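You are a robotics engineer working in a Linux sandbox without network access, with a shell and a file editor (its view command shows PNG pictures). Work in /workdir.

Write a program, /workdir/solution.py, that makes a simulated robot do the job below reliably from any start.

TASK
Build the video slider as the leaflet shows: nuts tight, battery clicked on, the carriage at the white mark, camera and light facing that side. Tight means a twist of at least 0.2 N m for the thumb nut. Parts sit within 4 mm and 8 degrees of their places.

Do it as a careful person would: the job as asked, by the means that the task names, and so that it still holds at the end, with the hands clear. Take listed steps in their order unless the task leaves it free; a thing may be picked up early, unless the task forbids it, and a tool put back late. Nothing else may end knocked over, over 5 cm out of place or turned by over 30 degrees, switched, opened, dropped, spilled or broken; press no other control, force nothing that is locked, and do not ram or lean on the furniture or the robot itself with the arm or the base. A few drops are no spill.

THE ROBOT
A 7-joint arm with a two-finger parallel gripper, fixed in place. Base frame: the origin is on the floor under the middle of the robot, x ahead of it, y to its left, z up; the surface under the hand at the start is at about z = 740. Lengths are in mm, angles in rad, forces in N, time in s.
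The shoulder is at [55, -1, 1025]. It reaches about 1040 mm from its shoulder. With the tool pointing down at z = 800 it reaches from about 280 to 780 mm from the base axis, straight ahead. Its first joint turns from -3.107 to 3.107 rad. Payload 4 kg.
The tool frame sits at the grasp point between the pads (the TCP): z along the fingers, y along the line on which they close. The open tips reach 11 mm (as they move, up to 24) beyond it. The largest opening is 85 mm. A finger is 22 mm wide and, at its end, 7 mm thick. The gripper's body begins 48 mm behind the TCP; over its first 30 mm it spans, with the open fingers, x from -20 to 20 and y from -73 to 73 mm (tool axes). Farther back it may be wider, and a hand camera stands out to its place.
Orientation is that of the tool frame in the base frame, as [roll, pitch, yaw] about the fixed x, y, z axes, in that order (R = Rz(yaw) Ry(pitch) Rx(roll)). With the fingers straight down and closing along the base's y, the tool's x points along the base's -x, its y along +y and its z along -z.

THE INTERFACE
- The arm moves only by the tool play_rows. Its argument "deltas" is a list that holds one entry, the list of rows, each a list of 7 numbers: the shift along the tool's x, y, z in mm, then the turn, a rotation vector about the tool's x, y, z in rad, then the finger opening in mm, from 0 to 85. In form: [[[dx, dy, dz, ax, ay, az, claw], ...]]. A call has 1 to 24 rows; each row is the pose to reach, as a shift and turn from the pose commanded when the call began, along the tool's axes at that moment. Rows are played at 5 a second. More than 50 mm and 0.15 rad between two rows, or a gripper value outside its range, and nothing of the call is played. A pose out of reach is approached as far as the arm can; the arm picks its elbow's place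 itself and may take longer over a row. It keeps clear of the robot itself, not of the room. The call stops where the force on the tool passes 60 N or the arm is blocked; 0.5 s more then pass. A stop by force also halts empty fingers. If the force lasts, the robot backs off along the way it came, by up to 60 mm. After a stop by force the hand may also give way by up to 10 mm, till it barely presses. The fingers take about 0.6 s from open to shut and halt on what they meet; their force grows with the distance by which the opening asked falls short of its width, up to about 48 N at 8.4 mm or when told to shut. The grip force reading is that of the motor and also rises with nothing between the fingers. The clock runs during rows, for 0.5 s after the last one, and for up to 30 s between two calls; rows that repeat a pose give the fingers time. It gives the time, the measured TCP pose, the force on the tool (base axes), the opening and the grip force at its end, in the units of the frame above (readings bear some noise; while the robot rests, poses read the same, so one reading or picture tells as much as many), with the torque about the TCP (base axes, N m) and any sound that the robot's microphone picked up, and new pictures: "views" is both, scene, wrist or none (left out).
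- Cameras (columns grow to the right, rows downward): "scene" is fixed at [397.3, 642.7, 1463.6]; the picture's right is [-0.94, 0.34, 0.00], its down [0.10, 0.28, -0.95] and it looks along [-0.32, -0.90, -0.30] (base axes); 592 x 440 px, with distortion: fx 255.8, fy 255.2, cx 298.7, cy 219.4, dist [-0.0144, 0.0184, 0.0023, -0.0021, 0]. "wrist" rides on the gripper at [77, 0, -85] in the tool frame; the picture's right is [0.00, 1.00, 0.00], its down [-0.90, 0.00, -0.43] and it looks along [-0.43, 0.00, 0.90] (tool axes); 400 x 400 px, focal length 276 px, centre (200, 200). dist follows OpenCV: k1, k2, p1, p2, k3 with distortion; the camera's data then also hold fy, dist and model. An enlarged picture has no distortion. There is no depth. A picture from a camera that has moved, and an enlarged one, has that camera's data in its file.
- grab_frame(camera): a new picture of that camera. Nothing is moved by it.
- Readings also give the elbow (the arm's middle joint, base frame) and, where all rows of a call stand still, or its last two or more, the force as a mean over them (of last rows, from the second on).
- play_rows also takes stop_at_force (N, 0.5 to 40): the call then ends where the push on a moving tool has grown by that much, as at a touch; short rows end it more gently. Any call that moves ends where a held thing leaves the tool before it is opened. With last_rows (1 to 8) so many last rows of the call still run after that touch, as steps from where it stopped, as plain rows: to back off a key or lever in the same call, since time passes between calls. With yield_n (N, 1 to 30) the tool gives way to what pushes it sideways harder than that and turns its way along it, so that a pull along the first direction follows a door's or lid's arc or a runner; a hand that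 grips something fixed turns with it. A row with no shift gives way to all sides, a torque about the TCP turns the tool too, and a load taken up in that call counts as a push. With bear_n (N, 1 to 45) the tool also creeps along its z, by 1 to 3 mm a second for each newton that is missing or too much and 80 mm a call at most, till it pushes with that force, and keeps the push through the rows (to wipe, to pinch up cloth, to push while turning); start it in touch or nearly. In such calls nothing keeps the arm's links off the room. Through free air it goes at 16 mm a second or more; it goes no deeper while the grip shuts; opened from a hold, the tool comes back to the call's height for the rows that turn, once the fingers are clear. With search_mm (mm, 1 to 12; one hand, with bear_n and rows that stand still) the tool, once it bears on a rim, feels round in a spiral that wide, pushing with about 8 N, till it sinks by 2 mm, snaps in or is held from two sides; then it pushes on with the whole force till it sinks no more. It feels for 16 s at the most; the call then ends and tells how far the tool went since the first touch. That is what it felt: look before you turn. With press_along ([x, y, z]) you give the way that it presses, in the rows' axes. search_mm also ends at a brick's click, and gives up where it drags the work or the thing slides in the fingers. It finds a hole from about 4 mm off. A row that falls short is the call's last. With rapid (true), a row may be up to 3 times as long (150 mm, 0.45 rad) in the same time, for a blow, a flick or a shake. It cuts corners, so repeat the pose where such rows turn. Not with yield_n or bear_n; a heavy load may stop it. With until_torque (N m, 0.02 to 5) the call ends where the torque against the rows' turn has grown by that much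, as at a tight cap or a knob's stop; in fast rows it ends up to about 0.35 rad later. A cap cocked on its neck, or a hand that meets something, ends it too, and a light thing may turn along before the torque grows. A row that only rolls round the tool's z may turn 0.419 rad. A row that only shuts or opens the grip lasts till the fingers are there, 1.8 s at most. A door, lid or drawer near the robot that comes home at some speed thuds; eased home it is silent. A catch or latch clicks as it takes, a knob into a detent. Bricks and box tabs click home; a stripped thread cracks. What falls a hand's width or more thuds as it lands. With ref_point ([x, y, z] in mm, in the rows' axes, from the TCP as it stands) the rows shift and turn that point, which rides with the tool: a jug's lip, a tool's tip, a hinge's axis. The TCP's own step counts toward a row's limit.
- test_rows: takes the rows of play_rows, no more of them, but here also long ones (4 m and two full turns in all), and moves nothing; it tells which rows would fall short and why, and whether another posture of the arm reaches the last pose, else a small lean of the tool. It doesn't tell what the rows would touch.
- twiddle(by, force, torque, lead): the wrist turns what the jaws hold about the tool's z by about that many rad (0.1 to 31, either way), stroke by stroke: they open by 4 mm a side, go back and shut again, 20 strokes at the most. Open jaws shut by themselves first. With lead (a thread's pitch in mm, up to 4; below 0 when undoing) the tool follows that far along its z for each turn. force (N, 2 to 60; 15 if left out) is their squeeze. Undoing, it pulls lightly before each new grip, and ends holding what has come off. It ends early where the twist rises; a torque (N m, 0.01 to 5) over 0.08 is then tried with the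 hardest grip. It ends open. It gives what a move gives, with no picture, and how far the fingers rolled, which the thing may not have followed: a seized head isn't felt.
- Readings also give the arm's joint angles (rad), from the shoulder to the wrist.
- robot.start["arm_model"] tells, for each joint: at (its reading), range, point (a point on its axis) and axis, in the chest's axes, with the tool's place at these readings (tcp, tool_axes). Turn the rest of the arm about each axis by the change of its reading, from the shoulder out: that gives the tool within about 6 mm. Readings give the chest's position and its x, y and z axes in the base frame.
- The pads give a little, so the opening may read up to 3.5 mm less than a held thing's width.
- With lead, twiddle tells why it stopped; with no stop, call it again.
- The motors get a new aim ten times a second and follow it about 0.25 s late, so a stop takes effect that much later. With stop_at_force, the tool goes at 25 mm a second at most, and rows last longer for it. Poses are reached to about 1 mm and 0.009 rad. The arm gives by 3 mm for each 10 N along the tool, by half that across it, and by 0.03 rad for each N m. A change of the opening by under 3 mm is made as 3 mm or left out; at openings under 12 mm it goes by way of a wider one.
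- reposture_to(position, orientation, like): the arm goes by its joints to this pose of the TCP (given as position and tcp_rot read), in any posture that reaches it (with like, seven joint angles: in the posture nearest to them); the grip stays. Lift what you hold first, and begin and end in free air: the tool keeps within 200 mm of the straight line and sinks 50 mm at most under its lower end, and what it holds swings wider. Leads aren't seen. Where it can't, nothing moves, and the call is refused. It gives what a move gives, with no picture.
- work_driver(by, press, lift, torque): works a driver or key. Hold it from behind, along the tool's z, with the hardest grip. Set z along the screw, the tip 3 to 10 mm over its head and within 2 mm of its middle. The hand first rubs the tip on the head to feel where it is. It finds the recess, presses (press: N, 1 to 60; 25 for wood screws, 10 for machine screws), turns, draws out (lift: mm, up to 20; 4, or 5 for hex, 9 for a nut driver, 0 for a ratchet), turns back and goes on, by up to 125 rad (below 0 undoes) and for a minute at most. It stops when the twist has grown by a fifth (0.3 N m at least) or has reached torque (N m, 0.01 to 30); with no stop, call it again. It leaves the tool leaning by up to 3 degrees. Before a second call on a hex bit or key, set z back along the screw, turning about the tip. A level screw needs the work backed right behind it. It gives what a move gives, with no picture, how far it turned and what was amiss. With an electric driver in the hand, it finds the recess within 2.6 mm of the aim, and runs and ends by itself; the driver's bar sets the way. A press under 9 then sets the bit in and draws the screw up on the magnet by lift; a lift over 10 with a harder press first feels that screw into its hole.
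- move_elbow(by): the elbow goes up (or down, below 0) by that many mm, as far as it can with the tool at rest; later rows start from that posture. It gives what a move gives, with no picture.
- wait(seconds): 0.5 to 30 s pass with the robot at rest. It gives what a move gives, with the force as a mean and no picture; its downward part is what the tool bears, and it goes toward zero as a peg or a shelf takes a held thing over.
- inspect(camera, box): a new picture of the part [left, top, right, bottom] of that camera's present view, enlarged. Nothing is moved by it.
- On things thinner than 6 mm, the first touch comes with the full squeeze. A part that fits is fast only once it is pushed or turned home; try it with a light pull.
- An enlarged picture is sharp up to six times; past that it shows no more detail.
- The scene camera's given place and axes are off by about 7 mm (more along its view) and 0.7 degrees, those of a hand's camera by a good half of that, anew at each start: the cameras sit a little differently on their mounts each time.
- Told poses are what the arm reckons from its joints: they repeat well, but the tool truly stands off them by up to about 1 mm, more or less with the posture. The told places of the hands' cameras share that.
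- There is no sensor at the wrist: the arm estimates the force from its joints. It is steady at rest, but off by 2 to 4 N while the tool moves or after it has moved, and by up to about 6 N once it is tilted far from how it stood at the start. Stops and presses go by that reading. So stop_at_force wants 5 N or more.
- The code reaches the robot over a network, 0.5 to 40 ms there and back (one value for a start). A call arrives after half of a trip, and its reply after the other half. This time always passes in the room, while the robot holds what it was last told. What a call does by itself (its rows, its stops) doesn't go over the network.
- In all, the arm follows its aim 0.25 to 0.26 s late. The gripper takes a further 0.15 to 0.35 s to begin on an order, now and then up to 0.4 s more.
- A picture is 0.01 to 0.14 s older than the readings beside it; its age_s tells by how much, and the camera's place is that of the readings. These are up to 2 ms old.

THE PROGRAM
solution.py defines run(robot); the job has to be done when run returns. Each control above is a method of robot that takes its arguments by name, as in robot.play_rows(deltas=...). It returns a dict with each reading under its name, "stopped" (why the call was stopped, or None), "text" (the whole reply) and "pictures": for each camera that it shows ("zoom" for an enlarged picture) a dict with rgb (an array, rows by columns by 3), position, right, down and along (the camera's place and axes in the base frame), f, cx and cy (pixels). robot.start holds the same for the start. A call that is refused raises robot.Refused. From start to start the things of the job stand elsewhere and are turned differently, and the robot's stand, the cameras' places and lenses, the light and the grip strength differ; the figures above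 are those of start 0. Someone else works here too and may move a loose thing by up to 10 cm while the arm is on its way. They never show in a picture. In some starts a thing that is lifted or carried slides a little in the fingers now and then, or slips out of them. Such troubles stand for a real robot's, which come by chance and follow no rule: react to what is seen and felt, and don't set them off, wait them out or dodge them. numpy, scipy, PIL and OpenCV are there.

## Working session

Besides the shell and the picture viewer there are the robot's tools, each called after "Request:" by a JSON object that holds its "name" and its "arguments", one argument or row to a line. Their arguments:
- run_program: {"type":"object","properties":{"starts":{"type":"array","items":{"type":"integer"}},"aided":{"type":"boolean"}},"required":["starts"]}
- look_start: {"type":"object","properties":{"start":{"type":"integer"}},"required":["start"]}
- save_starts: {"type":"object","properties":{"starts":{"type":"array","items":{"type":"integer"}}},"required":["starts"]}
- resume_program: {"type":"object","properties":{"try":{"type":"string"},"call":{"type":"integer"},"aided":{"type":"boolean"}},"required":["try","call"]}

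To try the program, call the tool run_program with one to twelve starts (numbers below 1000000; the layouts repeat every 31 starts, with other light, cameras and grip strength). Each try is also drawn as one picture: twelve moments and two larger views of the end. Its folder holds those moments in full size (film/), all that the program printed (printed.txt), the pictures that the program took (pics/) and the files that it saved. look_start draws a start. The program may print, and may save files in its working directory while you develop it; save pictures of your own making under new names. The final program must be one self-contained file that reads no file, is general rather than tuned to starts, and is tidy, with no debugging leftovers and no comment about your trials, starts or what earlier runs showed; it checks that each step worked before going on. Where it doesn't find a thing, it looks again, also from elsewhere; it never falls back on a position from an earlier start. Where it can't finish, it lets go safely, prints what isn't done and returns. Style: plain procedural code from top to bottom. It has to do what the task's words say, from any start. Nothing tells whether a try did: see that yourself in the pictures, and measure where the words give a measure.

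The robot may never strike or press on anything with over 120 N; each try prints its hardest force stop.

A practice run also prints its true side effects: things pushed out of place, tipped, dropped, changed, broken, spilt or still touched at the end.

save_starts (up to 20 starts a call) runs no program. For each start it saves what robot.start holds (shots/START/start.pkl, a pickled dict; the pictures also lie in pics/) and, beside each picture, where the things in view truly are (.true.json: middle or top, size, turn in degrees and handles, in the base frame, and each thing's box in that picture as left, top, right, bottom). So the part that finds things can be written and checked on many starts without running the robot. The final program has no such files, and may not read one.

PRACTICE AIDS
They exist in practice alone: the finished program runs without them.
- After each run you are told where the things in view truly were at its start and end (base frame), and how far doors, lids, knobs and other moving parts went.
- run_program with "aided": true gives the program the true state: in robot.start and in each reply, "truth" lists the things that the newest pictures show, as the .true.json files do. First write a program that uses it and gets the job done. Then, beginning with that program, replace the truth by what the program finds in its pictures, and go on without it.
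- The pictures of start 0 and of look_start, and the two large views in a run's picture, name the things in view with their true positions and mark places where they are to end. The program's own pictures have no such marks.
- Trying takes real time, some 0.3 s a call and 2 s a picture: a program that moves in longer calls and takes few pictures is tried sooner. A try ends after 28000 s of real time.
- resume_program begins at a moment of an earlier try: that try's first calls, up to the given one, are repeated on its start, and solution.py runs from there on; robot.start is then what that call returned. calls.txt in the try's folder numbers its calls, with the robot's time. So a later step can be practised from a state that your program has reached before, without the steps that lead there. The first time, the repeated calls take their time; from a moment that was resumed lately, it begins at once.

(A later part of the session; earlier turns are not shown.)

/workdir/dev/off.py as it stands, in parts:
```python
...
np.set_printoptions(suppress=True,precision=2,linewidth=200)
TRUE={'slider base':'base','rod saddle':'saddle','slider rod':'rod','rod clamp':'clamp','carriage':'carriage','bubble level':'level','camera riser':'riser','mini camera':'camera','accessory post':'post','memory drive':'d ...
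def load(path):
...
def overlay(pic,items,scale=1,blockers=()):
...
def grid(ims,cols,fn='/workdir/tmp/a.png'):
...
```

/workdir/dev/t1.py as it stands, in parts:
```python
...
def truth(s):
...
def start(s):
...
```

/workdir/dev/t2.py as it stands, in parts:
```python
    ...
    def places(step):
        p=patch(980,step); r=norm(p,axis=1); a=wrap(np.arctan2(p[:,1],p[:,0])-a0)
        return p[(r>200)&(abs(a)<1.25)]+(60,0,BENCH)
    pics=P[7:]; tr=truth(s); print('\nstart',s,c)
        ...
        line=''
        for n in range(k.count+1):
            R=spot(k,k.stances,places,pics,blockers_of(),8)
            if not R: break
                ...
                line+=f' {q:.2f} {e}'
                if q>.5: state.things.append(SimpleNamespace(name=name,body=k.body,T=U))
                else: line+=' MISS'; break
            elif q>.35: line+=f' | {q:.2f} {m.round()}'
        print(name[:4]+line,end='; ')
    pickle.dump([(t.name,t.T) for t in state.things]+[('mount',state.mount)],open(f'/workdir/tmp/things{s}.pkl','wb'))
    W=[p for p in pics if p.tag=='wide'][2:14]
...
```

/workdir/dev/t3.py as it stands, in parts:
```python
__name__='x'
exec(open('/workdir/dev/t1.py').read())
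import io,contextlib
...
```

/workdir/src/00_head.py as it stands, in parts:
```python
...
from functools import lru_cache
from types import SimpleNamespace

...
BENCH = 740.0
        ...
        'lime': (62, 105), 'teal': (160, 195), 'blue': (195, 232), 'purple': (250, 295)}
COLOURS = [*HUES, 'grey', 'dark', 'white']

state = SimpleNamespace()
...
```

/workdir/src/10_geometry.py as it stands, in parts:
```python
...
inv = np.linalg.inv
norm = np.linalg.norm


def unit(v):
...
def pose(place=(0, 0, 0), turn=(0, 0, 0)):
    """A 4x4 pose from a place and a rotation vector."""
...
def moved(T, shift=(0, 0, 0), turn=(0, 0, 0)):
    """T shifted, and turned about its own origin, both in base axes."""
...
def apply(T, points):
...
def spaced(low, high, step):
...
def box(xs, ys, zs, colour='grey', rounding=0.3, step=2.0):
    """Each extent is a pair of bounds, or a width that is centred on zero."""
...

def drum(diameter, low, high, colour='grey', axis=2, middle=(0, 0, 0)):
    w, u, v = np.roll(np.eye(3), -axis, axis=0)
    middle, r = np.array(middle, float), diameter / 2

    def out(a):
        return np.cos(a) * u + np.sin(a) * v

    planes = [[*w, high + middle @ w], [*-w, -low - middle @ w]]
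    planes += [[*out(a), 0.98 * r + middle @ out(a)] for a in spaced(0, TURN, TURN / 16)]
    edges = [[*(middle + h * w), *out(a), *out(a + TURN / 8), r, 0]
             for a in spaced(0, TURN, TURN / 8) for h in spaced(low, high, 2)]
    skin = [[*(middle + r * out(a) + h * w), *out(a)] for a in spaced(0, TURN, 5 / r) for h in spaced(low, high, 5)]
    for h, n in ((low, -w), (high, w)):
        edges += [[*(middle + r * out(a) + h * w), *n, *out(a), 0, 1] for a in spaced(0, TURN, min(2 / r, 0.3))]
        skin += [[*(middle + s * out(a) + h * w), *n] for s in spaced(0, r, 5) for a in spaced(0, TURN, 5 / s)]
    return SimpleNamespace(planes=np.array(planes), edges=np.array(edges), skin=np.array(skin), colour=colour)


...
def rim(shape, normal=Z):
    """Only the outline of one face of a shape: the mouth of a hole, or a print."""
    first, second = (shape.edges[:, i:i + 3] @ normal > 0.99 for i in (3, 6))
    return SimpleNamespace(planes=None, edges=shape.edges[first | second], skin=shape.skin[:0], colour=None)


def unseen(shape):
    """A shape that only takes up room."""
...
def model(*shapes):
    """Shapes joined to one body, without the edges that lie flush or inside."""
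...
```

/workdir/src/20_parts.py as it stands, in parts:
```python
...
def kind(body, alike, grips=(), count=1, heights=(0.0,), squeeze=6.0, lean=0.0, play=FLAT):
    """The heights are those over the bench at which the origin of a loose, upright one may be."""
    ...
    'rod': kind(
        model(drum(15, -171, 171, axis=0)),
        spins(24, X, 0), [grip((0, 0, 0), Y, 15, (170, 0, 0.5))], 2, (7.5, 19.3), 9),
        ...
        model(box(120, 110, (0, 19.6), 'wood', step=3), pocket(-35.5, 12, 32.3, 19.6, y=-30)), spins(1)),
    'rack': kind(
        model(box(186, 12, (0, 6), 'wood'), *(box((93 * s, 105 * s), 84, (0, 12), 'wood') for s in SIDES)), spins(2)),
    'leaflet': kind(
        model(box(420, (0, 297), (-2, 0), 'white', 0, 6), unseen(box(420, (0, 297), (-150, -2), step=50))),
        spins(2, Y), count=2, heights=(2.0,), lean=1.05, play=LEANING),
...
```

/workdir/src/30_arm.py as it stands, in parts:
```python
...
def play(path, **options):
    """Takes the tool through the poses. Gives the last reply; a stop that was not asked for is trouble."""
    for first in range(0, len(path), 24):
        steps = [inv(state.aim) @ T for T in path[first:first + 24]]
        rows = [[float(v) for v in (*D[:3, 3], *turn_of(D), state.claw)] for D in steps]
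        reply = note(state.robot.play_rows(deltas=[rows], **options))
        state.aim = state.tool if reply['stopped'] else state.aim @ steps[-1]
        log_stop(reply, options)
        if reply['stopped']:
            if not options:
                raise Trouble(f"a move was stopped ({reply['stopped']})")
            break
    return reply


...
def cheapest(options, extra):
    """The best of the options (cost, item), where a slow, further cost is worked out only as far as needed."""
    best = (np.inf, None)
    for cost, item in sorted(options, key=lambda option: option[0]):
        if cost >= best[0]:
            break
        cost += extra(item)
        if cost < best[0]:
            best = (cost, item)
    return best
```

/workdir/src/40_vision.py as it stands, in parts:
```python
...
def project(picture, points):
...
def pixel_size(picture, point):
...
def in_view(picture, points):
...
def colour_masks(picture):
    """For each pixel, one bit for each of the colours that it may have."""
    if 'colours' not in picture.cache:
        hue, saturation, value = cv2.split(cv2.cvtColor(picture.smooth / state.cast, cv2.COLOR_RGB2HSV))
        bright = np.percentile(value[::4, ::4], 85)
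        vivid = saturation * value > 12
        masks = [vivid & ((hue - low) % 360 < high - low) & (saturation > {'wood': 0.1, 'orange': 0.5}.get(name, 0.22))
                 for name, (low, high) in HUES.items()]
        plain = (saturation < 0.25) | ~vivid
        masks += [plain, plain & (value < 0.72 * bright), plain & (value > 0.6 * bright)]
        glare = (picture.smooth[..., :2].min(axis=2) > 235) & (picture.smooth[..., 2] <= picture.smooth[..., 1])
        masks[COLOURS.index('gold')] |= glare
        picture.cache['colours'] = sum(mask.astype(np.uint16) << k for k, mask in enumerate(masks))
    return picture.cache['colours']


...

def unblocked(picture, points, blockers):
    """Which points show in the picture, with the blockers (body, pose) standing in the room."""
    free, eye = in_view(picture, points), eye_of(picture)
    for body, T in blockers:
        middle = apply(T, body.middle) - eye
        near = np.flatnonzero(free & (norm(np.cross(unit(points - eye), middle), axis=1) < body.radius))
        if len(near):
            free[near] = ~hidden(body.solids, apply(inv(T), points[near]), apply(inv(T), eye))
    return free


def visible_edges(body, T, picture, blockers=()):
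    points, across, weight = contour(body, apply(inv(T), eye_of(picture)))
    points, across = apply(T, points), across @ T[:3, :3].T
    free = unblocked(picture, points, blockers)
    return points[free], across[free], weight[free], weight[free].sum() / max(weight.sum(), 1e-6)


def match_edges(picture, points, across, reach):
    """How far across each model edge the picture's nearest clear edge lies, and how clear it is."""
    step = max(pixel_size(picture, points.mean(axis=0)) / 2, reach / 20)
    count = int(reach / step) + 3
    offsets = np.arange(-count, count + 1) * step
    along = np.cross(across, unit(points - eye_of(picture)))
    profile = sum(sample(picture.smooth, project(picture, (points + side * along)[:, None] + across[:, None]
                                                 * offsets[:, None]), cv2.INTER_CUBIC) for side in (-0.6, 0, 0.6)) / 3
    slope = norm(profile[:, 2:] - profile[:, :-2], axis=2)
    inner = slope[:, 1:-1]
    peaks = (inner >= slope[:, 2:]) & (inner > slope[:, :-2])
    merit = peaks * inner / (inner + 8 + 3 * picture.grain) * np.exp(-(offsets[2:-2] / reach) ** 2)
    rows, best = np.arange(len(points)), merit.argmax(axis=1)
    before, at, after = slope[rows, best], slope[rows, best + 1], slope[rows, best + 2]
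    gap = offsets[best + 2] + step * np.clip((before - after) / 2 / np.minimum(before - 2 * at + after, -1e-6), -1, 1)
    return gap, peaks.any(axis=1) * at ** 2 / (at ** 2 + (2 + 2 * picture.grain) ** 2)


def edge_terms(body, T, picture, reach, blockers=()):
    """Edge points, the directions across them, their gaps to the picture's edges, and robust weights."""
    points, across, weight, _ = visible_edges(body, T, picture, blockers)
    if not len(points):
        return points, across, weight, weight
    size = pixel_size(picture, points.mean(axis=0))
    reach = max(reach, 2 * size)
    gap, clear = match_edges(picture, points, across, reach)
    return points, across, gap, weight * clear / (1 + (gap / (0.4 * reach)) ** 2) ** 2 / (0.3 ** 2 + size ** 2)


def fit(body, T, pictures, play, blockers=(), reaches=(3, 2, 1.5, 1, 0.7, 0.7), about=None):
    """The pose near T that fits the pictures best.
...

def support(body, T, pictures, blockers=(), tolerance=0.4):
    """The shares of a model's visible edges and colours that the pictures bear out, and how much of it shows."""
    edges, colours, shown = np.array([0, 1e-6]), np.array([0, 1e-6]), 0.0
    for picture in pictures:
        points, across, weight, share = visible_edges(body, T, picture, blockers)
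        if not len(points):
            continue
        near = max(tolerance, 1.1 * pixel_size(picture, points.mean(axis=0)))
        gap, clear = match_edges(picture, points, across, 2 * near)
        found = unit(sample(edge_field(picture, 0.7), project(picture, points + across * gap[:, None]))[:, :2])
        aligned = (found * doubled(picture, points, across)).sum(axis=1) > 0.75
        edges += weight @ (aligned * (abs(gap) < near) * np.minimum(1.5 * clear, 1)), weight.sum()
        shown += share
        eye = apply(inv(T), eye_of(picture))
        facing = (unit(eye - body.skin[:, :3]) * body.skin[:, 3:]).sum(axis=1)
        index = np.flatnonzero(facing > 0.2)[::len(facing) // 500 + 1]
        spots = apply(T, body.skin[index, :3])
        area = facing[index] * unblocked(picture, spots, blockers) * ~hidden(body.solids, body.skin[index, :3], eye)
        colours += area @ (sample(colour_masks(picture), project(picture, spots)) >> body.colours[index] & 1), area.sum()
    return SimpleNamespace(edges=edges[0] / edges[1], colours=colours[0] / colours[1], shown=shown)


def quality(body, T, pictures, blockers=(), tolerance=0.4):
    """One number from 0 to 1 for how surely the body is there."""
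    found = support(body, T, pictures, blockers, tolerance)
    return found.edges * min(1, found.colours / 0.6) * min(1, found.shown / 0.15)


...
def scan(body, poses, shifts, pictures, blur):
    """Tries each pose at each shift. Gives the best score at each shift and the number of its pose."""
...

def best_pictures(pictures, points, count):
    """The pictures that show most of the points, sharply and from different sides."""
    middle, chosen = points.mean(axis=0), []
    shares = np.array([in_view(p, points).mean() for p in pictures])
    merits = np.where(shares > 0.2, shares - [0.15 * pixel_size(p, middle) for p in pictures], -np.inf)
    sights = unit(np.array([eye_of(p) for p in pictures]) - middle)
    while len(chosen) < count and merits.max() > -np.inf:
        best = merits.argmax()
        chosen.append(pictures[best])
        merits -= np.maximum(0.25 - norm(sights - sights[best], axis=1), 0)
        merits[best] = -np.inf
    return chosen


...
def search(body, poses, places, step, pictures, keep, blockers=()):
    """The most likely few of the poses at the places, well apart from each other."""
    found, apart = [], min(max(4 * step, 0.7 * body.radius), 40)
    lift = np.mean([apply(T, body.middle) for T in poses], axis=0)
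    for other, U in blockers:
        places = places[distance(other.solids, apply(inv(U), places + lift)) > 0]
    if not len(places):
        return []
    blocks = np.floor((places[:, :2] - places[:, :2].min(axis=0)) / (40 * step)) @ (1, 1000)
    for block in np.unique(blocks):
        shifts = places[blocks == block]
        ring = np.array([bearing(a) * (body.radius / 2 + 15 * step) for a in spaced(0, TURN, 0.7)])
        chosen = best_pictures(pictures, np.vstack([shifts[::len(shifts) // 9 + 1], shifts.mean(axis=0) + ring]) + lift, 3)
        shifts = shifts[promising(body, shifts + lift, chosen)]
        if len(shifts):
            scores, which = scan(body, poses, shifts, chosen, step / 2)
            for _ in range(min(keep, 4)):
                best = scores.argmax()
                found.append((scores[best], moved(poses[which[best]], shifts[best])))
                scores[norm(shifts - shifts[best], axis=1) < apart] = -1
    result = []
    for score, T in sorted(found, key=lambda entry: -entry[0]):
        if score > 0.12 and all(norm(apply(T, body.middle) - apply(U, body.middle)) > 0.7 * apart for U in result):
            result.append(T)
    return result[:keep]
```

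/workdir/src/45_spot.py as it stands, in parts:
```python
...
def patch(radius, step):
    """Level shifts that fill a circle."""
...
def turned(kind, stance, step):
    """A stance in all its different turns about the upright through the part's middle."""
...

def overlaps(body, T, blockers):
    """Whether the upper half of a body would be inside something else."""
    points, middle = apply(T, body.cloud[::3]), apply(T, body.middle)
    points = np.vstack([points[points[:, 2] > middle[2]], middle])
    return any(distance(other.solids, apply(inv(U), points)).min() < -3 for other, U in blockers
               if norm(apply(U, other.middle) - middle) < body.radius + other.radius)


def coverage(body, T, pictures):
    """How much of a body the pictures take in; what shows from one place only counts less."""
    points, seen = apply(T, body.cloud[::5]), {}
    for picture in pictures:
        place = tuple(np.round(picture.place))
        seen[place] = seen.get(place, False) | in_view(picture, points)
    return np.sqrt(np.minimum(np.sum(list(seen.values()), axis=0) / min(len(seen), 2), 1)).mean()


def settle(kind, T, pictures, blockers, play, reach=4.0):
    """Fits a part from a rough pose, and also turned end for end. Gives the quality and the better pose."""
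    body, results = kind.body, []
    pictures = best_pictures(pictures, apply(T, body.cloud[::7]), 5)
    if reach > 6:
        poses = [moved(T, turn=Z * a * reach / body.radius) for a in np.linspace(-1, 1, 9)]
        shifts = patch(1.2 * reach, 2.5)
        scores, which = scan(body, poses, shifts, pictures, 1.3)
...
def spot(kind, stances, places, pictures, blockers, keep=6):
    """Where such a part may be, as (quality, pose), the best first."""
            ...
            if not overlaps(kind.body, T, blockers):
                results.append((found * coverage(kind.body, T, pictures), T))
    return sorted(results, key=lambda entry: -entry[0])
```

View /workdir/tmp/a.png

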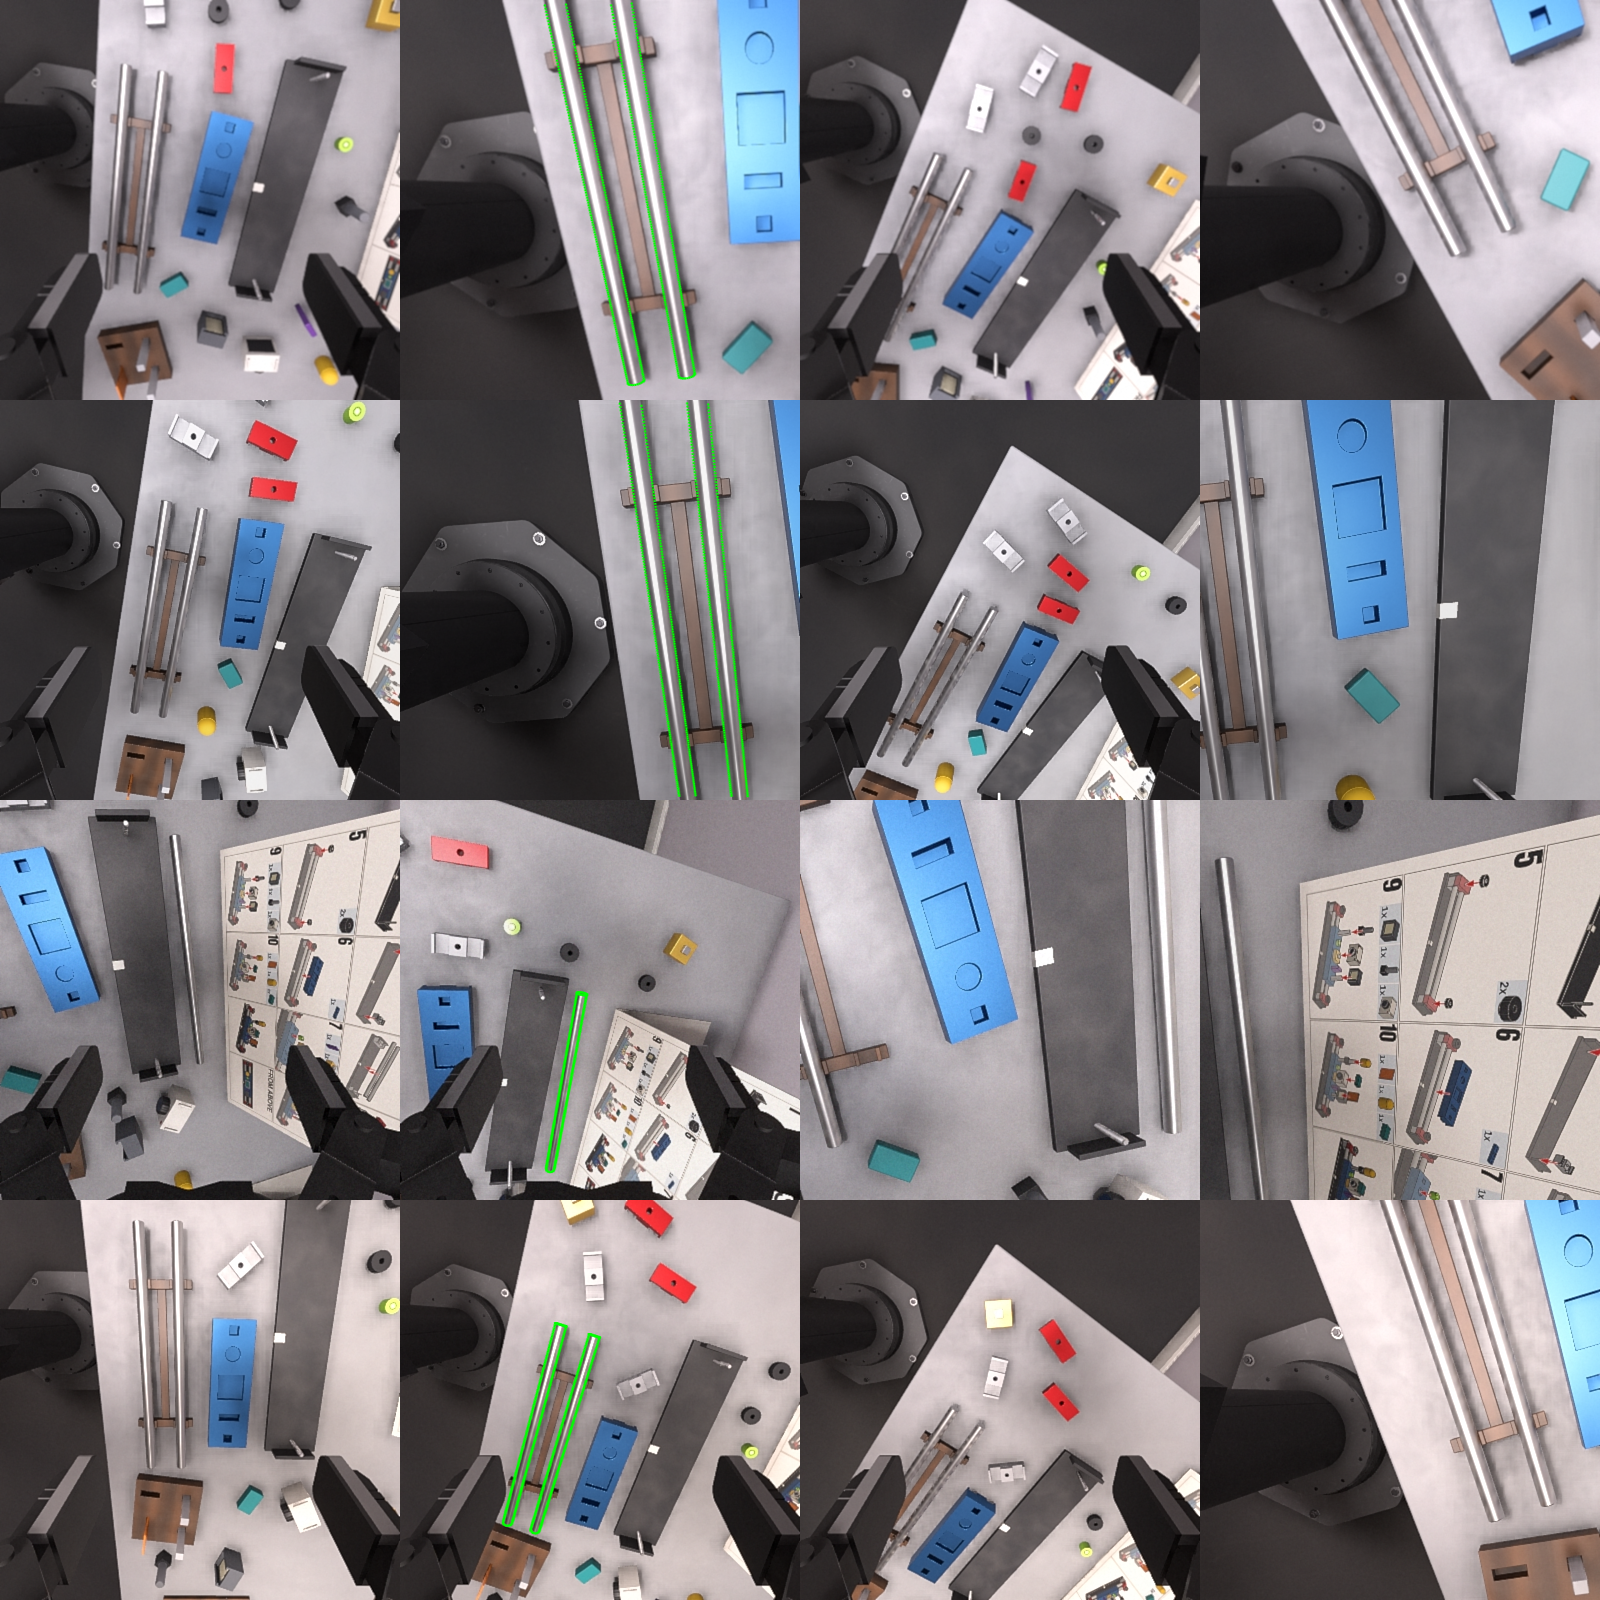

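```bash
cd /workdir && python3 - <<'E'
s=open('/workdir/src/10_geometry.py').read()
s=s.replace("axis=2, middle=(0, 0, 0)):","axis=2, middle=(0, 0, 0), step=2.0):").replace("for h in spaced(low, high, 2)]","for h in spaced(low, high, step)]")
open('/workdir/src/10_geometry.py','w').write(s)
s=open('/workdir/src/20_parts.py').read()
s=s.replace("model(drum(15, -171, 171, axis=0)),","model(drum(15, -151, 151, axis=0, step=18), drum(15, -171, -151, axis=0), drum(15, 151, 171, axis=0)),")
a=s.index("    'rack': kind("); b=s.index("    'leaflet'")
s=s[:a]+s[b:]
s=s.replace("(-2, 0), 'white', 0, 6)","(-2, 0), 'paper', 0, 6)")
open('/workdir/src/20_parts.py','w').write(s)
s=open('/workdir/src/00_head.py').read()
s=s.replace("'dark', 'white']","'dark', 'white', 'paper']")
open('/workdir/src/00_head.py','w').write(s)
s=open('/workdir/src/40_vision.py').read()
s=s.replace("plain = (saturation < 0.25) | ~vivid","plain = (saturation < 0.22) | ~vivid")
s=s.replace("        masks[COLOURS.index('gold')] |= glare\n","        masks[COLOURS.index('gold')] |= glare\n        masks.append(glare | (masks[-1] & (hue < 60) & (saturation > 0.045)))\n")
s=s.replace("near = max(tolerance, 1.1 * pixel_size(picture, points.mean(axis=0)))","near = max(0.4, max(1.1, 0.003 * picture.f) * pixel_size(picture, points.mean(axis=0)))")
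s=s.replace("blockers=(), tolerance=0.4)","blockers=())").replace("blockers, tolerance)","blockers)")
open('/workdir/src/40_vision.py','w').write(s)
s=open('/workdir/src/45_spot.py').read()
s=s.replace("def coverage(body, T, pictures):","def coverage(body, T, pictures, blockers):").replace("| in_view(picture, points)","| unblocked(picture, points, blockers)").replace("coverage(kind.body, T, pictures)","coverage(kind.body, T, pictures, blockers)")
s=s.replace("points, seen = apply(T, body.cloud[::5]), {}","points, seen = upper_half(body, T)[::2], {}")
s=s.replace('''def overlaps(body, T, blockers):
    """Whether the upper half of a body would be inside something else."""
    points, middle = apply(T, body.cloud[::3]), apply(T, body.middle)
    points = np.vstack([points[points[:, 2] > middle[2]], middle])
''','''def upper_half(body, T):
    points = apply(T, body.cloud[::3])
    return points[points[:, 2] >= np.median(points[:, 2])]


def overlaps(body, T, blockers):
    """Whether the upper half of a body would be inside something else."""
    middle = apply(T, body.middle)
    points = np.vstack([upper_half(body, T) - 5 * Z, upper_half(body, T)])
''')
open('/workdir/src/45_spot.py','w').write(s)
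s=open('/workdir/dev/t2.py').read()
s=s.replace(' rack ',' ').replace("R=spot(k,k.stances,places,","R=spot(k,k.stances,places if name not in('post','filter') else (lambda step:patch(75,step)+[t for t in state.things if t.name=='stand'][0].T[:3,3]),")
open('/workdir/dev/t2.py','w').write(s)
E
(OMP_NUM_THREADS=1 python3 dev/t2.py 0,1,3,7,13 > tmp/o1.txt &  OMP_NUM_THREADS=1 python3 dev/t2.py 11,18,8,9,15 > tmp/o2.txt; wait); cat tmp/o1.txt tmp/o2.txt
```

```text
start 0 [1.01 0.97 1.02]
base 0.71 e0.9; leaf 0.32 [ 682. -556.  872.] MISS; stan 0.75 [ 109. -536.  749.] | 0.38 [  -7. -715.  750.]; rod 0.66 e12.3 0.62 e3.9 | 0.52 [ 328. -311.  759.]; wind 0.89 e0.9; rise 0.74 e1.6; driv 0.85 e2.0; batt 0.83 [ 256. -459.  748.]; leve 0.78 e1.1 | 0.45 [ 693. -751.  748.]; clam 0.77 e1.1 0.75 e0.5 | 0.42 [-110. -803.  748.]; came 0.59 e0.6 | 0.46 [ -32. -868.  764.]; ligh 0.53 [ 261. -561.  762.] | 0.41 [ 364. -242.  762.]; sadd 0.81 e0.8 0.71 e0.5; micr 0.56 e0.3; nut 0.76 [ 546. -172.  748.] 0.74 [ 627. -213.  748.]; post 0.66 e1.6 0.49 e0.8 MISS; filt 0.56 [  70. -552.  772.]; 
start 1 [0.99 0.98 1.03]
base 0.86 e1.7; leaf 0.37 [677. 510. 873.] MISS; stan 0.93 [540.  35. 750.] | 0.54 [ 754. -115.  750.]; rod 0.72 e4.7 0.70 e4.7 | 0.54 [621. 470. 747.]; wind 0.94 e1.3; rise 0.88 e1.2; driv 0.88 e1.2; batt 0.98 [504. 190. 749.]; leve 0.87 e1.2; clam 0.89 e0.6 0.87 e0.6 | 0.49 [ 841. -218.  748.]; came 0.74 e1.4 | 0.47 [ 907. -137.  764.]; ligh 0.81 [645. 125. 761.] | 0.43 [ 900. -139.  762.]; sadd 0.82 e1.2 0.80 e0.7 | 0.40 [190. 351. 750.]; micr 0.78 e1.6; nut 0.92 [186. 583. 748.] 0.91 [255. 550. 748.]; post 0.68 e0.7 0.68 e1.8; filt 0.66 [535.  -4. 772.] | 0.62 [534.  -6. 774.]; 
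start 3 [1.01 0.99 1.  ]
base 0.78 e1.0; leaf 0.35 [ 693. -488.  870.] MISS; stan 0.93 [  98. -453.  750.] | 0.41 [  -9. -643.  750.]; rod 0.81 e3.1 0.69 e15.1 | 0.68 [ 351. -247.  759.]; wind 0.97 e1.2; rise 0.84 e0.6; driv 0.90 e1.7; batt 0.92 [ 292. -412.  749.]; leve 0.83 e0.8 | 0.43 [ 693. -657.  748.]; clam 0.77 e0.9 0.77 e0.8 | 0.49 [-112. -730.  748.]; came 0.72 e0.3 | 0.55 [ -31. -798.  764.]; ligh 0.74 [ 187. -528.  762.] | 0.51 [ -30. -794.  762.]; sadd 0.81 e1.3 0.76 e0.9 | 0.41 [ -34. -804.  749.]; micr 0.71 e1.0; nut 0.89 [ 673. -310.  748.] 0.84 [ 661. -247.  748.]; post 0.75 e3.0 0.62 e3.6; filt 0.66 [  55. -445.  772.]; 
start 7 [1.01 0.98 1.01]
base 0.57 e1.3; leaf 0.19 [ 617. -668.  870.] MISS; stan 0.64 [ 162. -551.  751.] | 0.51 [  52. -774.  748.]; rod 0.59 e15.6 0.58 e13.3 | 0.57 [ 341. -302.  759.]; wind 0.57 e2.2; rise 0.60 e2.0; driv 0.62 e2.3; batt 0.66 [ 391. -455.  749.]; leve 0.45 e1.5 MISS; clam 0.63 e1.7 0.60 e1.4 | 0.41 [ -80. -843.  748.]; came 0.55 e2.6 | 0.42 [   4. -906.  764.]; ligh 0.58 [ 228. -668.  762.] | 0.46 [ 278. -406.  762.]; sadd 0.70 e1.1 0.55 e2.0; micr 0.59 e2.6; nut 0.62 [ 832. -473.  748.] 0.55 [ 756. -278.  748.]; post 0.49 e2.6 MISS; filt 0.57 [ 119. -552.  773.]; 
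start 13 [1.01 0.97 1.01]
base 0.84 e1.2; leaf 0.40 [ 585. -579.  873.] MISS; stan 0.91 [ 106. -467.  750.] | 0.41 [ -46. -681.  752.]; rod 0.76 e12.6 0.72 e8.0 | 0.71 [ 277. -228.  759.]; wind 0.97 e1.0; rise 0.82 e0.5; driv 0.82 e0.3; batt 0.98 [ 229. -477.  749.]; leve 0.86 e0.5 | 0.40 [ 585. -749.  748.]; clam 0.90 e0.5 0.89 e0.6 | 0.62 [-147. -766.  748.]; came 0.74 e0.5 | 0.50 [ -69. -833.  763.]; ligh 0.82 [ 200. -570.  762.] | 0.44 [ 349. -195.  762.]; sadd 0.87 e0.2 0.83 e0.3 | 0.36 [ 389. -150.  750.]; micr 0.73 e0.6; nut 0.95 [ 644. -241.  748.] 0.93 [ 469. -236.  748.]; post 0.82 e0.8 0.65 e0.6 | 0.45 [ 175. -488.  780.]; filt 0.62 [  63. -468.  770.] | 0.61 [  65. -468.  774.]; 
start 11 [1.05 0.98 0.97]
base 0.82 e1.2; leaf 0.26 [ 699. -557.  874.] MISS; stan 0.91 [ 143. -499.  750.] | 0.39 [  -9. -717.  750.]; rod 0.76 e0.6 0.56 e13.5 | 0.55 [ 664. -483.  759.]; wind 0.98 e0.9; rise 0.81 e1.2; driv 0.77 e1.8; batt 0.93 [ 259. -585.  749.]; leve 0.82 e0.6; clam 0.86 e0.7 0.82 e0.6 | 0.52 [-110. -803.  749.]; came 0.68 e0.8 | 0.47 [ -32. -868.  764.]; ligh 0.75 [ 138. -658.  762.] | 0.41 [  32. -934.  762.]; sadd 0.84 e0.8 0.76 e0.2; micr 0.69 e0.4; nut 0.91 [ 625. -429.  748.] 0.84 [ 684. -382.  748.]; post 0.80 e1.1 0.57 e1.6; filt 0.65 [ 103. -494.  772.]; 
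start 18 [1.02 0.97 1.01]
base 0.81 e1.8; leaf 0.58 [ 759. -248.  873.] 0.33 [ 758. -248.  870.] MISS; stan 0.92 [ 343. -487.  749.] | 0.51 [ 435. -758.  750.]; rod 0.68 e5.2 0.77 e0.7 | 0.49 [ 355. -880.  748.]; wind 0.98 e1.3; rise 0.83 e1.9; driv 0.95 e1.5; batt 0.96 [ 525. -554.  748.]; leve 0.90 e1.3; clam 0.88 e1.2 0.86 e0.4 | 0.44 [ 389. -894.  748.]; came 0.58 e2.5 | 0.50 [ 491. -886.  764.]; ligh 0.78 [ 323. -616.  761.] | 0.39 [ 308. -888.  762.]; sadd 0.82 e1.7 0.80 e1.0; micr 0.77 e1.3; nut 0.92 [478. -52. 748.] 0.91 [581.  13. 747.]; post 0.68 e1.8 0.67 e1.8; filt 0.81 [ 317. -518.  769.] | 0.42 [ 317. -519.  770.]; 
start 8 [1.02 0.98 1.01]
base 0.80 e1.3; leaf 0.41 [ 720. -537.  871.] MISS; stan 0.88 [ 134. -574.  749.] | 0.43 [  -9. -786.  749.]; rod 0.80 e1.2 0.55 e4.0 | 0.54 [ 539. -622.  759.]; wind 0.89 e1.5 | 0.35 [ 795. -469.  761.]; rise 0.80 e1.4; driv 0.84 e1.6; batt 0.97 [ 231. -478.  749.]; leve 0.85 e1.2; clam 0.86 e1.2 0.85 e1.0 | 0.48 [-113. -872.  748.]; came 0.67 e2.0 | 0.45 [ -38. -939.  763.]; ligh 0.66 [ 224. -670.  761.] | 0.41 [-154. -812.  762.]; sadd 0.83 e0.8 0.78 e1.1; micr 0.67 e1.0; nut 0.92 [ 648. -380.  747.] 0.86 [ 724. -491.  747.]; post 0.74 e2.3 0.62 e1.4; filt 0.60 [  92. -572.  771.] | 0.37 [  91. -571.  771.]; 
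start 9 [1.01 0.98 1.01]
base 0.75 e1.7; leaf 0.33 [ 599. -621.  870.] MISS; stan 0.84 [ 198. -455.  749.] | 0.40 [  60. -716.  749.]; rod 0.68 e3.3 0.65 e3.3 | 0.46 [ 546. -567.  747.]; wind 0.88 e0.9; rise 0.82 e1.8; driv 0.19 e10.4 MISS; batt 0.93 [ 287. -523.  749.]; leve 0.77 e1.2; clam 0.88 e3.0 0.67 e1.8 | 0.57 [ -76. -766.  747.]; came 0.69 e1.2 | 0.45 [   4. -830.  764.]; ligh 0.73 [ 271. -627.  761.] | 0.39 [ 270. -353.  762.]; sadd 0.63 e1.5 0.62 e2.0; micr 0.67 e2.2; nut 0.80 [ 662. -236.  747.] 0.68 [ 724. -206.  748.]; post 0.70 e2.1 0.55 e2.1 | 0.36 [ 271. -458.  779.]; filt 0.51 [ 157. -466.  771.] | 0.54 [ 158. -466.  773.]; 
start 15 [1.   0.98 1.02]
base 0.83 e1.4; leaf 0.36 [920. 145. 871.] MISS; stan 0.92 [  63. -588.  750.] | 0.49 [ -76. -786.  749.]; rod 0.66 e4.3 0.60 e4.6 | 0.55 [ 558. -601.  748.]; wind 0.98 e1.3; rise 0.87 e0.8; driv 0.99 e1.4; batt 0.93 [ 200. -514.  750.]; leve 0.81 e0.9; clam 0.89 e0.6 0.87 e0.8 | 0.37 [-181. -875.  749.]; came 0.76 e1.4 | 0.49 [-104. -941.  764.]; ligh 0.76 [ 127. -768.  762.] | 0.41 [ 126. -463.  762.]; sadd 0.83 e1.1 0.82 e1.4 | 0.35 [-119. -962.  750.]; micr 0.72 e1.5; nut 0.93 [ 776. -413.  748.] 0.90 [ 632. -393.  748.]; post 0.80 e1.4 0.72 e1.1; filt 0.66 [  21. -588.  773.] | 0.58 [  22. -587.  774.]; 
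```

```bash
cd /workdir && cat > tmp/m.py <<'E'
__name__='x'
exec(open('/workdir/dev/t1.py').read())
import io,contextlib
ims=[]
for s in (1,13,9):
    with contextlib.redirect_stdout(io.StringIO()): P,T=start(s)
    k=KINDS['rod']; Ts=[pose(t['centre'],Z*np.radians(t['yaw'])) for t in truth(s) if t['name']=='slider rod']
    F=[T for n,T in pickle.load(open(f'/workdir/tmp/things{s}.pkl','rb')) if n=='rod']
    for U in F: print(s,min(((inv(T)@U)[:3,3] for T in Ts),key=norm))
    for e in (-171,171):
        c=apply(Ts[1],X*e); pics=best_pictures(P[7:],c+patch(30,10),3)
        for p in pics:
            u=project(p,c); ims.append(cv2.getRectSubPix(overlay(p,[(k.body,U) for U in F],3),(260,260),tuple(float(v) for v in u*3)))
grid(ims,6)
E
OMP_NUM_THREADS=1 python3 tmp/m.py; cp tmp/a.png tmp/b.png; OMP_NUM_THREADS=1 python3 dev/t3.py 9:drive; python3 -c "
import cv2,numpy as np
a=cv2.imread('/workdir/tmp/a.png');b=cv2.imread('/workdir/tmp/b.png');cv2.imwrite('/workdir/tmp/a.png',np.vstack([b,cv2.resize(a,(1560,260))]))"
```

```text
1 [0.91 4.65 0.27]
1 [-1.13  4.6   0.25]
13 [  0.19   5.35 -11.38]
13 [0.05 8.04 0.21]
9 [-0.62  3.2   0.35]
9 [0.14 3.27 0.14]
9:drive [226.0, -305.0, 766.0] [ 226.54 -304.02  766.11] [(np.float64(0.87), np.float64(0.86)), (np.float64(0.79), np.float64(0.88)), (np.float64(0.86), np.float64(0.89)), (np.float64(0.62), np.float64(0.8)), (np.float64(0.89), np.float64(0.78)), (np.float64(0.77), np.float64(0.84))] scan [0.49] [ True]
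```

View /workdir/tmp/a.png

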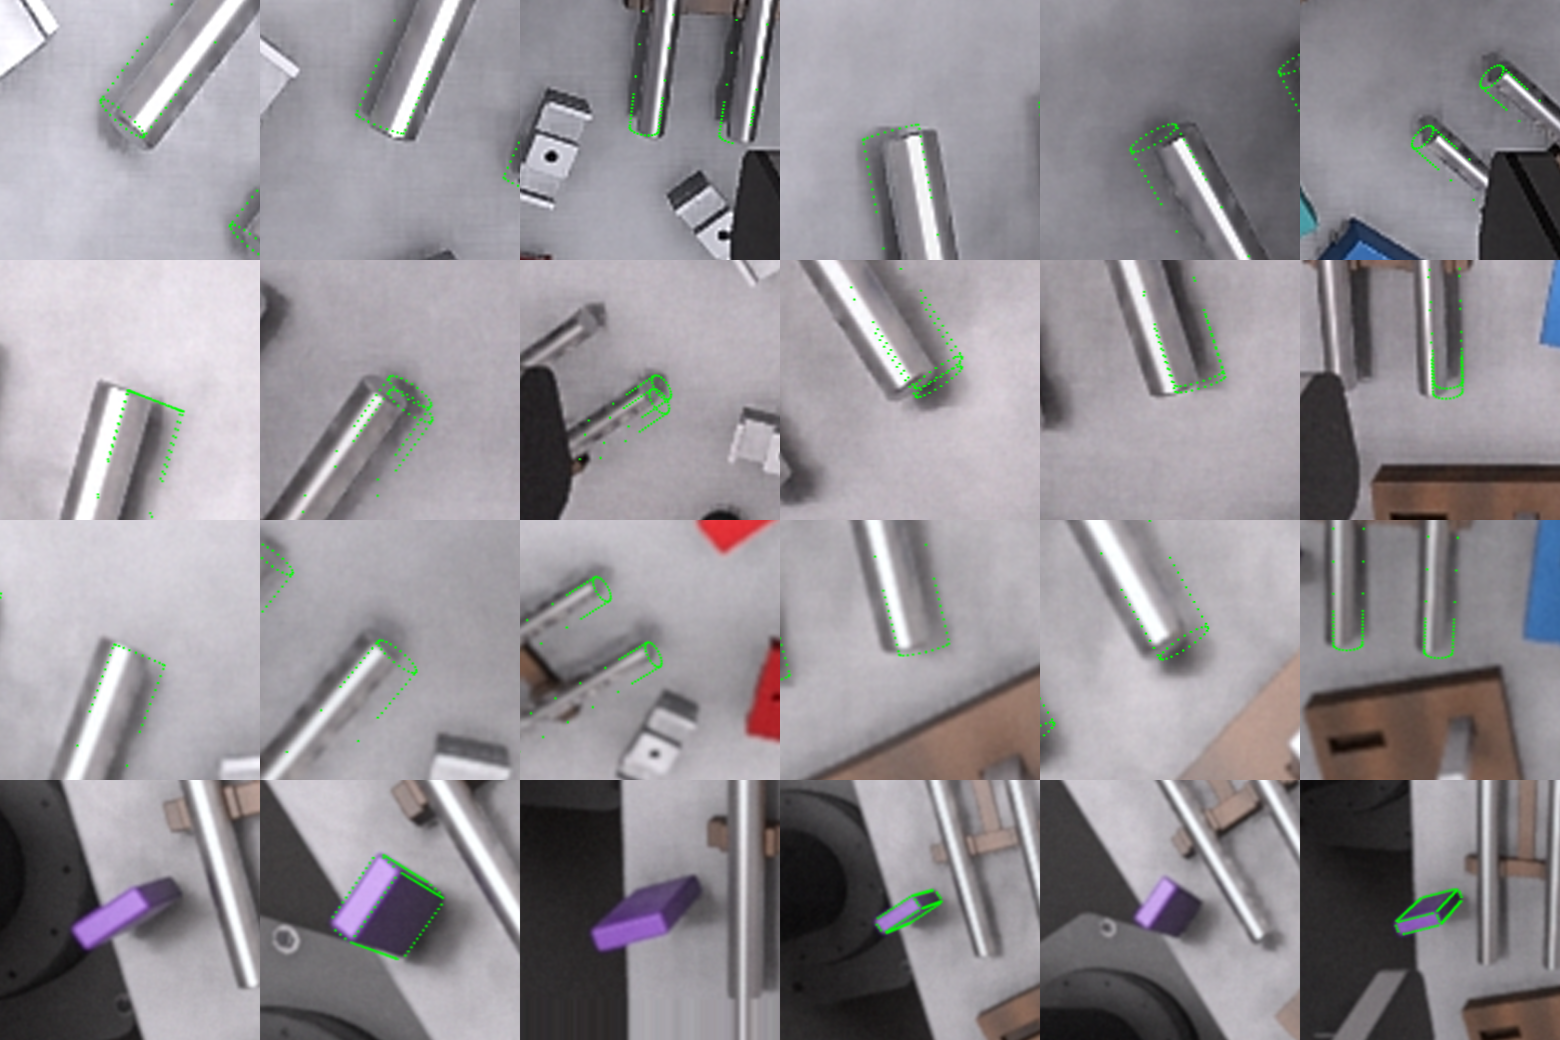

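```bash
cd /workdir && python3 - <<'E'
s=open('/workdir/src/40_vision.py').read()
s=s.replace("    return points, across, gap, weight * clear / (1 + (gap / (0.4 * reach)) ** 2) ** 2 / (0.3 ** 2 + size ** 2)\n",
'''    trust = min(0.3, 14 / weight.sum()) / (0.12 ** 2 + (0.4 * size) ** 2)
    return points, across, gap, trust * weight * clear / (1 + (gap / (0.4 * reach)) ** 2) ** 2
''')
s=s.replace('''            scores, which = scan(body, poses, shifts, chosen, step / 2)
            for _ in range(min(keep, 4)):
                best = scores.argmax()
                found.append((scores[best], moved(poses[which[best]], shifts[best])))
                scores[norm(shifts - shifts[best], axis=1) < apart] = -1
''','''            found += peaks(body, poses, shifts, chosen, step, apart, min(keep, 4))
''')
s=s.replace('''def best_pictures(''','''def peaks(body, poses, shifts, pictures, step, apart, count):
    """The best few results of a scan, as (score, pose)."""
    scores, which = scan(body, poses, shifts, pictures, step / 2)
    found = []
    while len(found) < count and scores.max() > -1:
        best = scores.argmax()
        found.append((scores[best], moved(poses[which[best]], shifts[best])))
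        scores[norm(shifts - shifts[best], axis=1) < apart] = -1
    return found


def best_pictures(''')
s=s.replace("    peaks = (inner >=","    tops = (inner >=").replace("merit = peaks * inner","merit = tops * inner").replace("gap, peaks.any(axis=1)","gap, tops.any(axis=1)")
open('/workdir/src/40_vision.py','w').write(s)
s=open('/workdir/src/45_spot.py').read()
s=s[:s.index('def settle')]+'''def settle(kind, T, pictures, blockers, play, reach, turns=()):
    """The best fit of a part within reach of a rough pose, or of other turns of it, as (quality, pose)."""
    body, step = kind.body, max(reach / 6, 1.0)
    middle = apply(T, body.middle) * (1, 1, 0)
    pictures = best_pictures(pictures, apply(T, body.cloud[::7]), 5) if len(pictures) > 5 else pictures
    poses = [pose(middle, Z * a * min(reach / body.radius, 0.3)) @ pose(-middle) @ T for a in np.linspace(-1, 1, 9)]
    poses += [moved(U, middle) for U in turns]
    starts = [T] + [U for _, U in peaks(body, poses, patch(reach, step), pictures, step, 1.9 * step, 3)]
    fits = [fit(body, U, pictures, play, blockers, np.geomspace(1.5 * step, 0.6, 5)) for U in starts]
    found, T = max(((quality(body, U, pictures, blockers), U) for U in fits), key=first)
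    if len(kind.alike) == 1 and len(turns):
        U = fit(body, T @ pose(turn=Z * np.pi), pictures, play, blockers)
        return max((found, T), (quality(body, U, pictures, blockers), U), key=first)
    return found, T


def spot(kind, stances, places, pictures, blockers, keep=6):
    """Where such a part may be, as (quality, pose), the best first. places(step) gives the places to try."""
    step = float(np.clip(kind.body.radius / 16, 3.5, 9))
    places, results = places(step), []
    for stance in stances:
        turns = turned(kind, moved(stance, Z * BENCH), step)
        for T in search(kind.body, turns, places, step, pictures, keep, blockers):
            found, T = settle(kind, T, pictures, blockers, kind.play, 12, turns)
            if not overlaps(kind.body, T, blockers):
                results.append((found * coverage(kind.body, T, pictures, blockers), T))
                if results[-1][0] > 0.75:
                    break
    return sorted(results, key=first, reverse=True)
'''
open('/workdir/src/45_spot.py','w').write(s)
s=open('/workdir/src/10_geometry.py').read()
s=s.replace("norm = np.linalg.norm\n","norm = np.linalg.norm\nfirst = itemgetter(0)\n").replace("    first, second = (shape.edges[:, i:i + 3] @ normal > 0.99 for i in (3, 6))","    one, other = (shape.edges[:, i:i + 3] @ normal > 0.99 for i in (3, 6))").replace("edges[first | second]","edges[one | other]")
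open('/workdir/src/10_geometry.py','w').write(s)
s=open('/workdir/src/00_head.py').read()
s=s.replace("from types","from operator import itemgetter\nfrom types")
open('/workdir/src/00_head.py','w').write(s)
s=open('/workdir/src/30_arm.py').read()
s=s.replace("for first in range(0, len(path), 24)","for begin in range(0, len(path), 24)").replace("path[first:first + 24]","path[begin:begin + 24]").replace("key=lambda option: option[0]","key=first")
open('/workdir/src/30_arm.py','w').write(s)
s=open('/workdir/src/20_parts.py').read()
s=s.replace("model(box(420, (0, 297), (-2, 0), 'paper', 0, 6), unseen(box(420, (0, 297), (-150, -2), step=50)))","model(box(420, (0, 150), (-2, 0), 'paper', 0, 6), unseen(box(420, (0, 297), (-150, -2), step=50)),\n              unseen(box(420, (150, 297), (-2, 0), step=50)))")
open('/workdir/src/20_parts.py','w').write(s)
s=open('/workdir/dev/t2.py').read()
s=s.replace("+(60,0,BENCH)","+(60,0,0)").replace("[0].T[:3,3]),","[0].T[:3,3]*(1,1,0)),").replace("range(k.count+1)","range(k.count)").replace("if q>.5:","if q>.45:").replace("print(name[:4]+line,end='; ')","print(name[:4]+line+f' {time.time()-t0:.0f}s',end='; ')")
open('/workdir/dev/t2.py','w').write(s)
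E
(OMP_NUM_THREADS=1 python3 dev/t2.py 0,1,13 > tmp/o1.txt &  OMP_NUM_THREADS=1 python3 dev/t2.py 8,9,15 > tmp/o2.txt; wait); cat tmp/o1.txt tmp/o2.txt
```

```text
start 0 [1.01 0.97 1.02]
base 0.76 e1.3 5s; 
start 8 [1.02 0.98 1.01]
base 0.83 e0.5 4s; /workdir/src/10_geometry.py:59: RuntimeWarning: invalid value encountered in scalar divide
  count = max(1, int((high - low) / step + 0.63))
Traceback (most recent call last):
  File "/workdir/dev/t2.py", line 20, in <module>
    R=spot(k,k.stances,places if name not in('post','filter') else (lambda step:patch(75,step)+[t for t in state.things if t.name=='stand'][0].T[:3,3]*(1,1,0)),pics,blockers_of(),8)
  File "/workdir/src/45_spot.py", line 72, in spot
    for T in search(kind.body, turns, places, step, pictures, keep, blockers):
             ~~~~~~^^^^^^^^^^^^^^^^^^^^^^^^^^^^^^^^^^^^^^^^^^^^^^^^^^^^^^^^^^
  File "/workdir/src/40_vision.py", line 301, in search
    found += peaks(body, poses, shifts, chosen, step, apart, min(keep, 4))
             ~~~~~^^^^^^^^^^^^^^^^^^^^^^^^^^^^^^^^^^^^^^^^^^^^^^^^^^^^^^^^
  File "/workdir/src/40_vision.py", line 249, in peaks
    scores, which = scan(body, poses, shifts, pictures, step / 2)
                    ~~~~^^^^^^^^^^^^^^^^^^^^^^^^^^^^^^^^^^^^^^^^^
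  File "/workdir/src/40_vision.py", line 233, in scan
    points, across = template(body, (camera[:3, 3] - centre - T[:3, 3]) @ T[:3, :3])
                     ~~~~~~~~^^^^^^^^^^^^^^^^^^^^^^^^^^^^^^^^^^^^^^^^^^^^^^^^^^^^^^^
  File "/workdir/src/40_vision.py", line 217, in template
    chosen = np.searchsorted(np.cumsum(weight), spaced(0, weight.sum(), weight.sum() / 64))
                                                ~~~~~~^^^^^^^^^^^^^^^^^^^^^^^^^^^^^^^^^^^^
  File "/workdir/src/10_geometry.py", line 59, in spaced
    count = max(1, int((high - low) / step + 0.63))
                   ~~~^^^^^^^^^^^^^^^^^^^^^^^^^^^^
ValueError: cannot convert float NaN to integer
/workdir/src/10_geometry.py:59: RuntimeWarning: invalid value encountered in scalar divide
  count = max(1, int((high - low) / step + 0.63))
Traceback (most recent call last):
  File "/workdir/dev/t2.py", line 20, in <module>
    R=spot(k,k.stances,places if name not in('post','filter') else (lambda step:patch(75,step)+[t for t in state.things if t.name=='stand'][0].T[:3,3]*(1,1,0)),pics,blockers_of(),8)
  File "/workdir/src/45_spot.py", line 72, in spot
    for T in search(kind.body, turns, places, step, pictures, keep, blockers):
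             ~~~~~~^^^^^^^^^^^^^^^^^^^^^^^^^^^^^^^^^^^^^^^^^^^^^^^^^^^^^^^^^^
  File "/workdir/src/40_vision.py", line 301, in search
    found += peaks(body, poses, shifts, chosen, step, apart, min(keep, 4))
             ~~~~~^^^^^^^^^^^^^^^^^^^^^^^^^^^^^^^^^^^^^^^^^^^^^^^^^^^^^^^^
  File "/workdir/src/40_vision.py", line 249, in peaks
    scores, which = scan(body, poses, shifts, pictures, step / 2)
                    ~~~~^^^^^^^^^^^^^^^^^^^^^^^^^^^^^^^^^^^^^^^^^
  File "/workdir/src/40_vision.py", line 233, in scan
    points, across = template(body, (camera[:3, 3] - centre - T[:3, 3]) @ T[:3, :3])
                     ~~~~~~~~^^^^^^^^^^^^^^^^^^^^^^^^^^^^^^^^^^^^^^^^^^^^^^^^^^^^^^^
  File "/workdir/src/40_vision.py", line 217, in template
    chosen = np.searchsorted(np.cumsum(weight), spaced(0, weight.sum(), weight.sum() / 64))
                                                ~~~~~~^^^^^^^^^^^^^^^^^^^^^^^^^^^^^^^^^^^^
  File "/workdir/src/10_geometry.py", line 59, in spaced
    count = max(1, int((high - low) / step + 0.63))
                   ~~~^^^^^^^^^^^^^^^^^^^^^^^^^^^^
ValueError: cannot convert float NaN to integer
```

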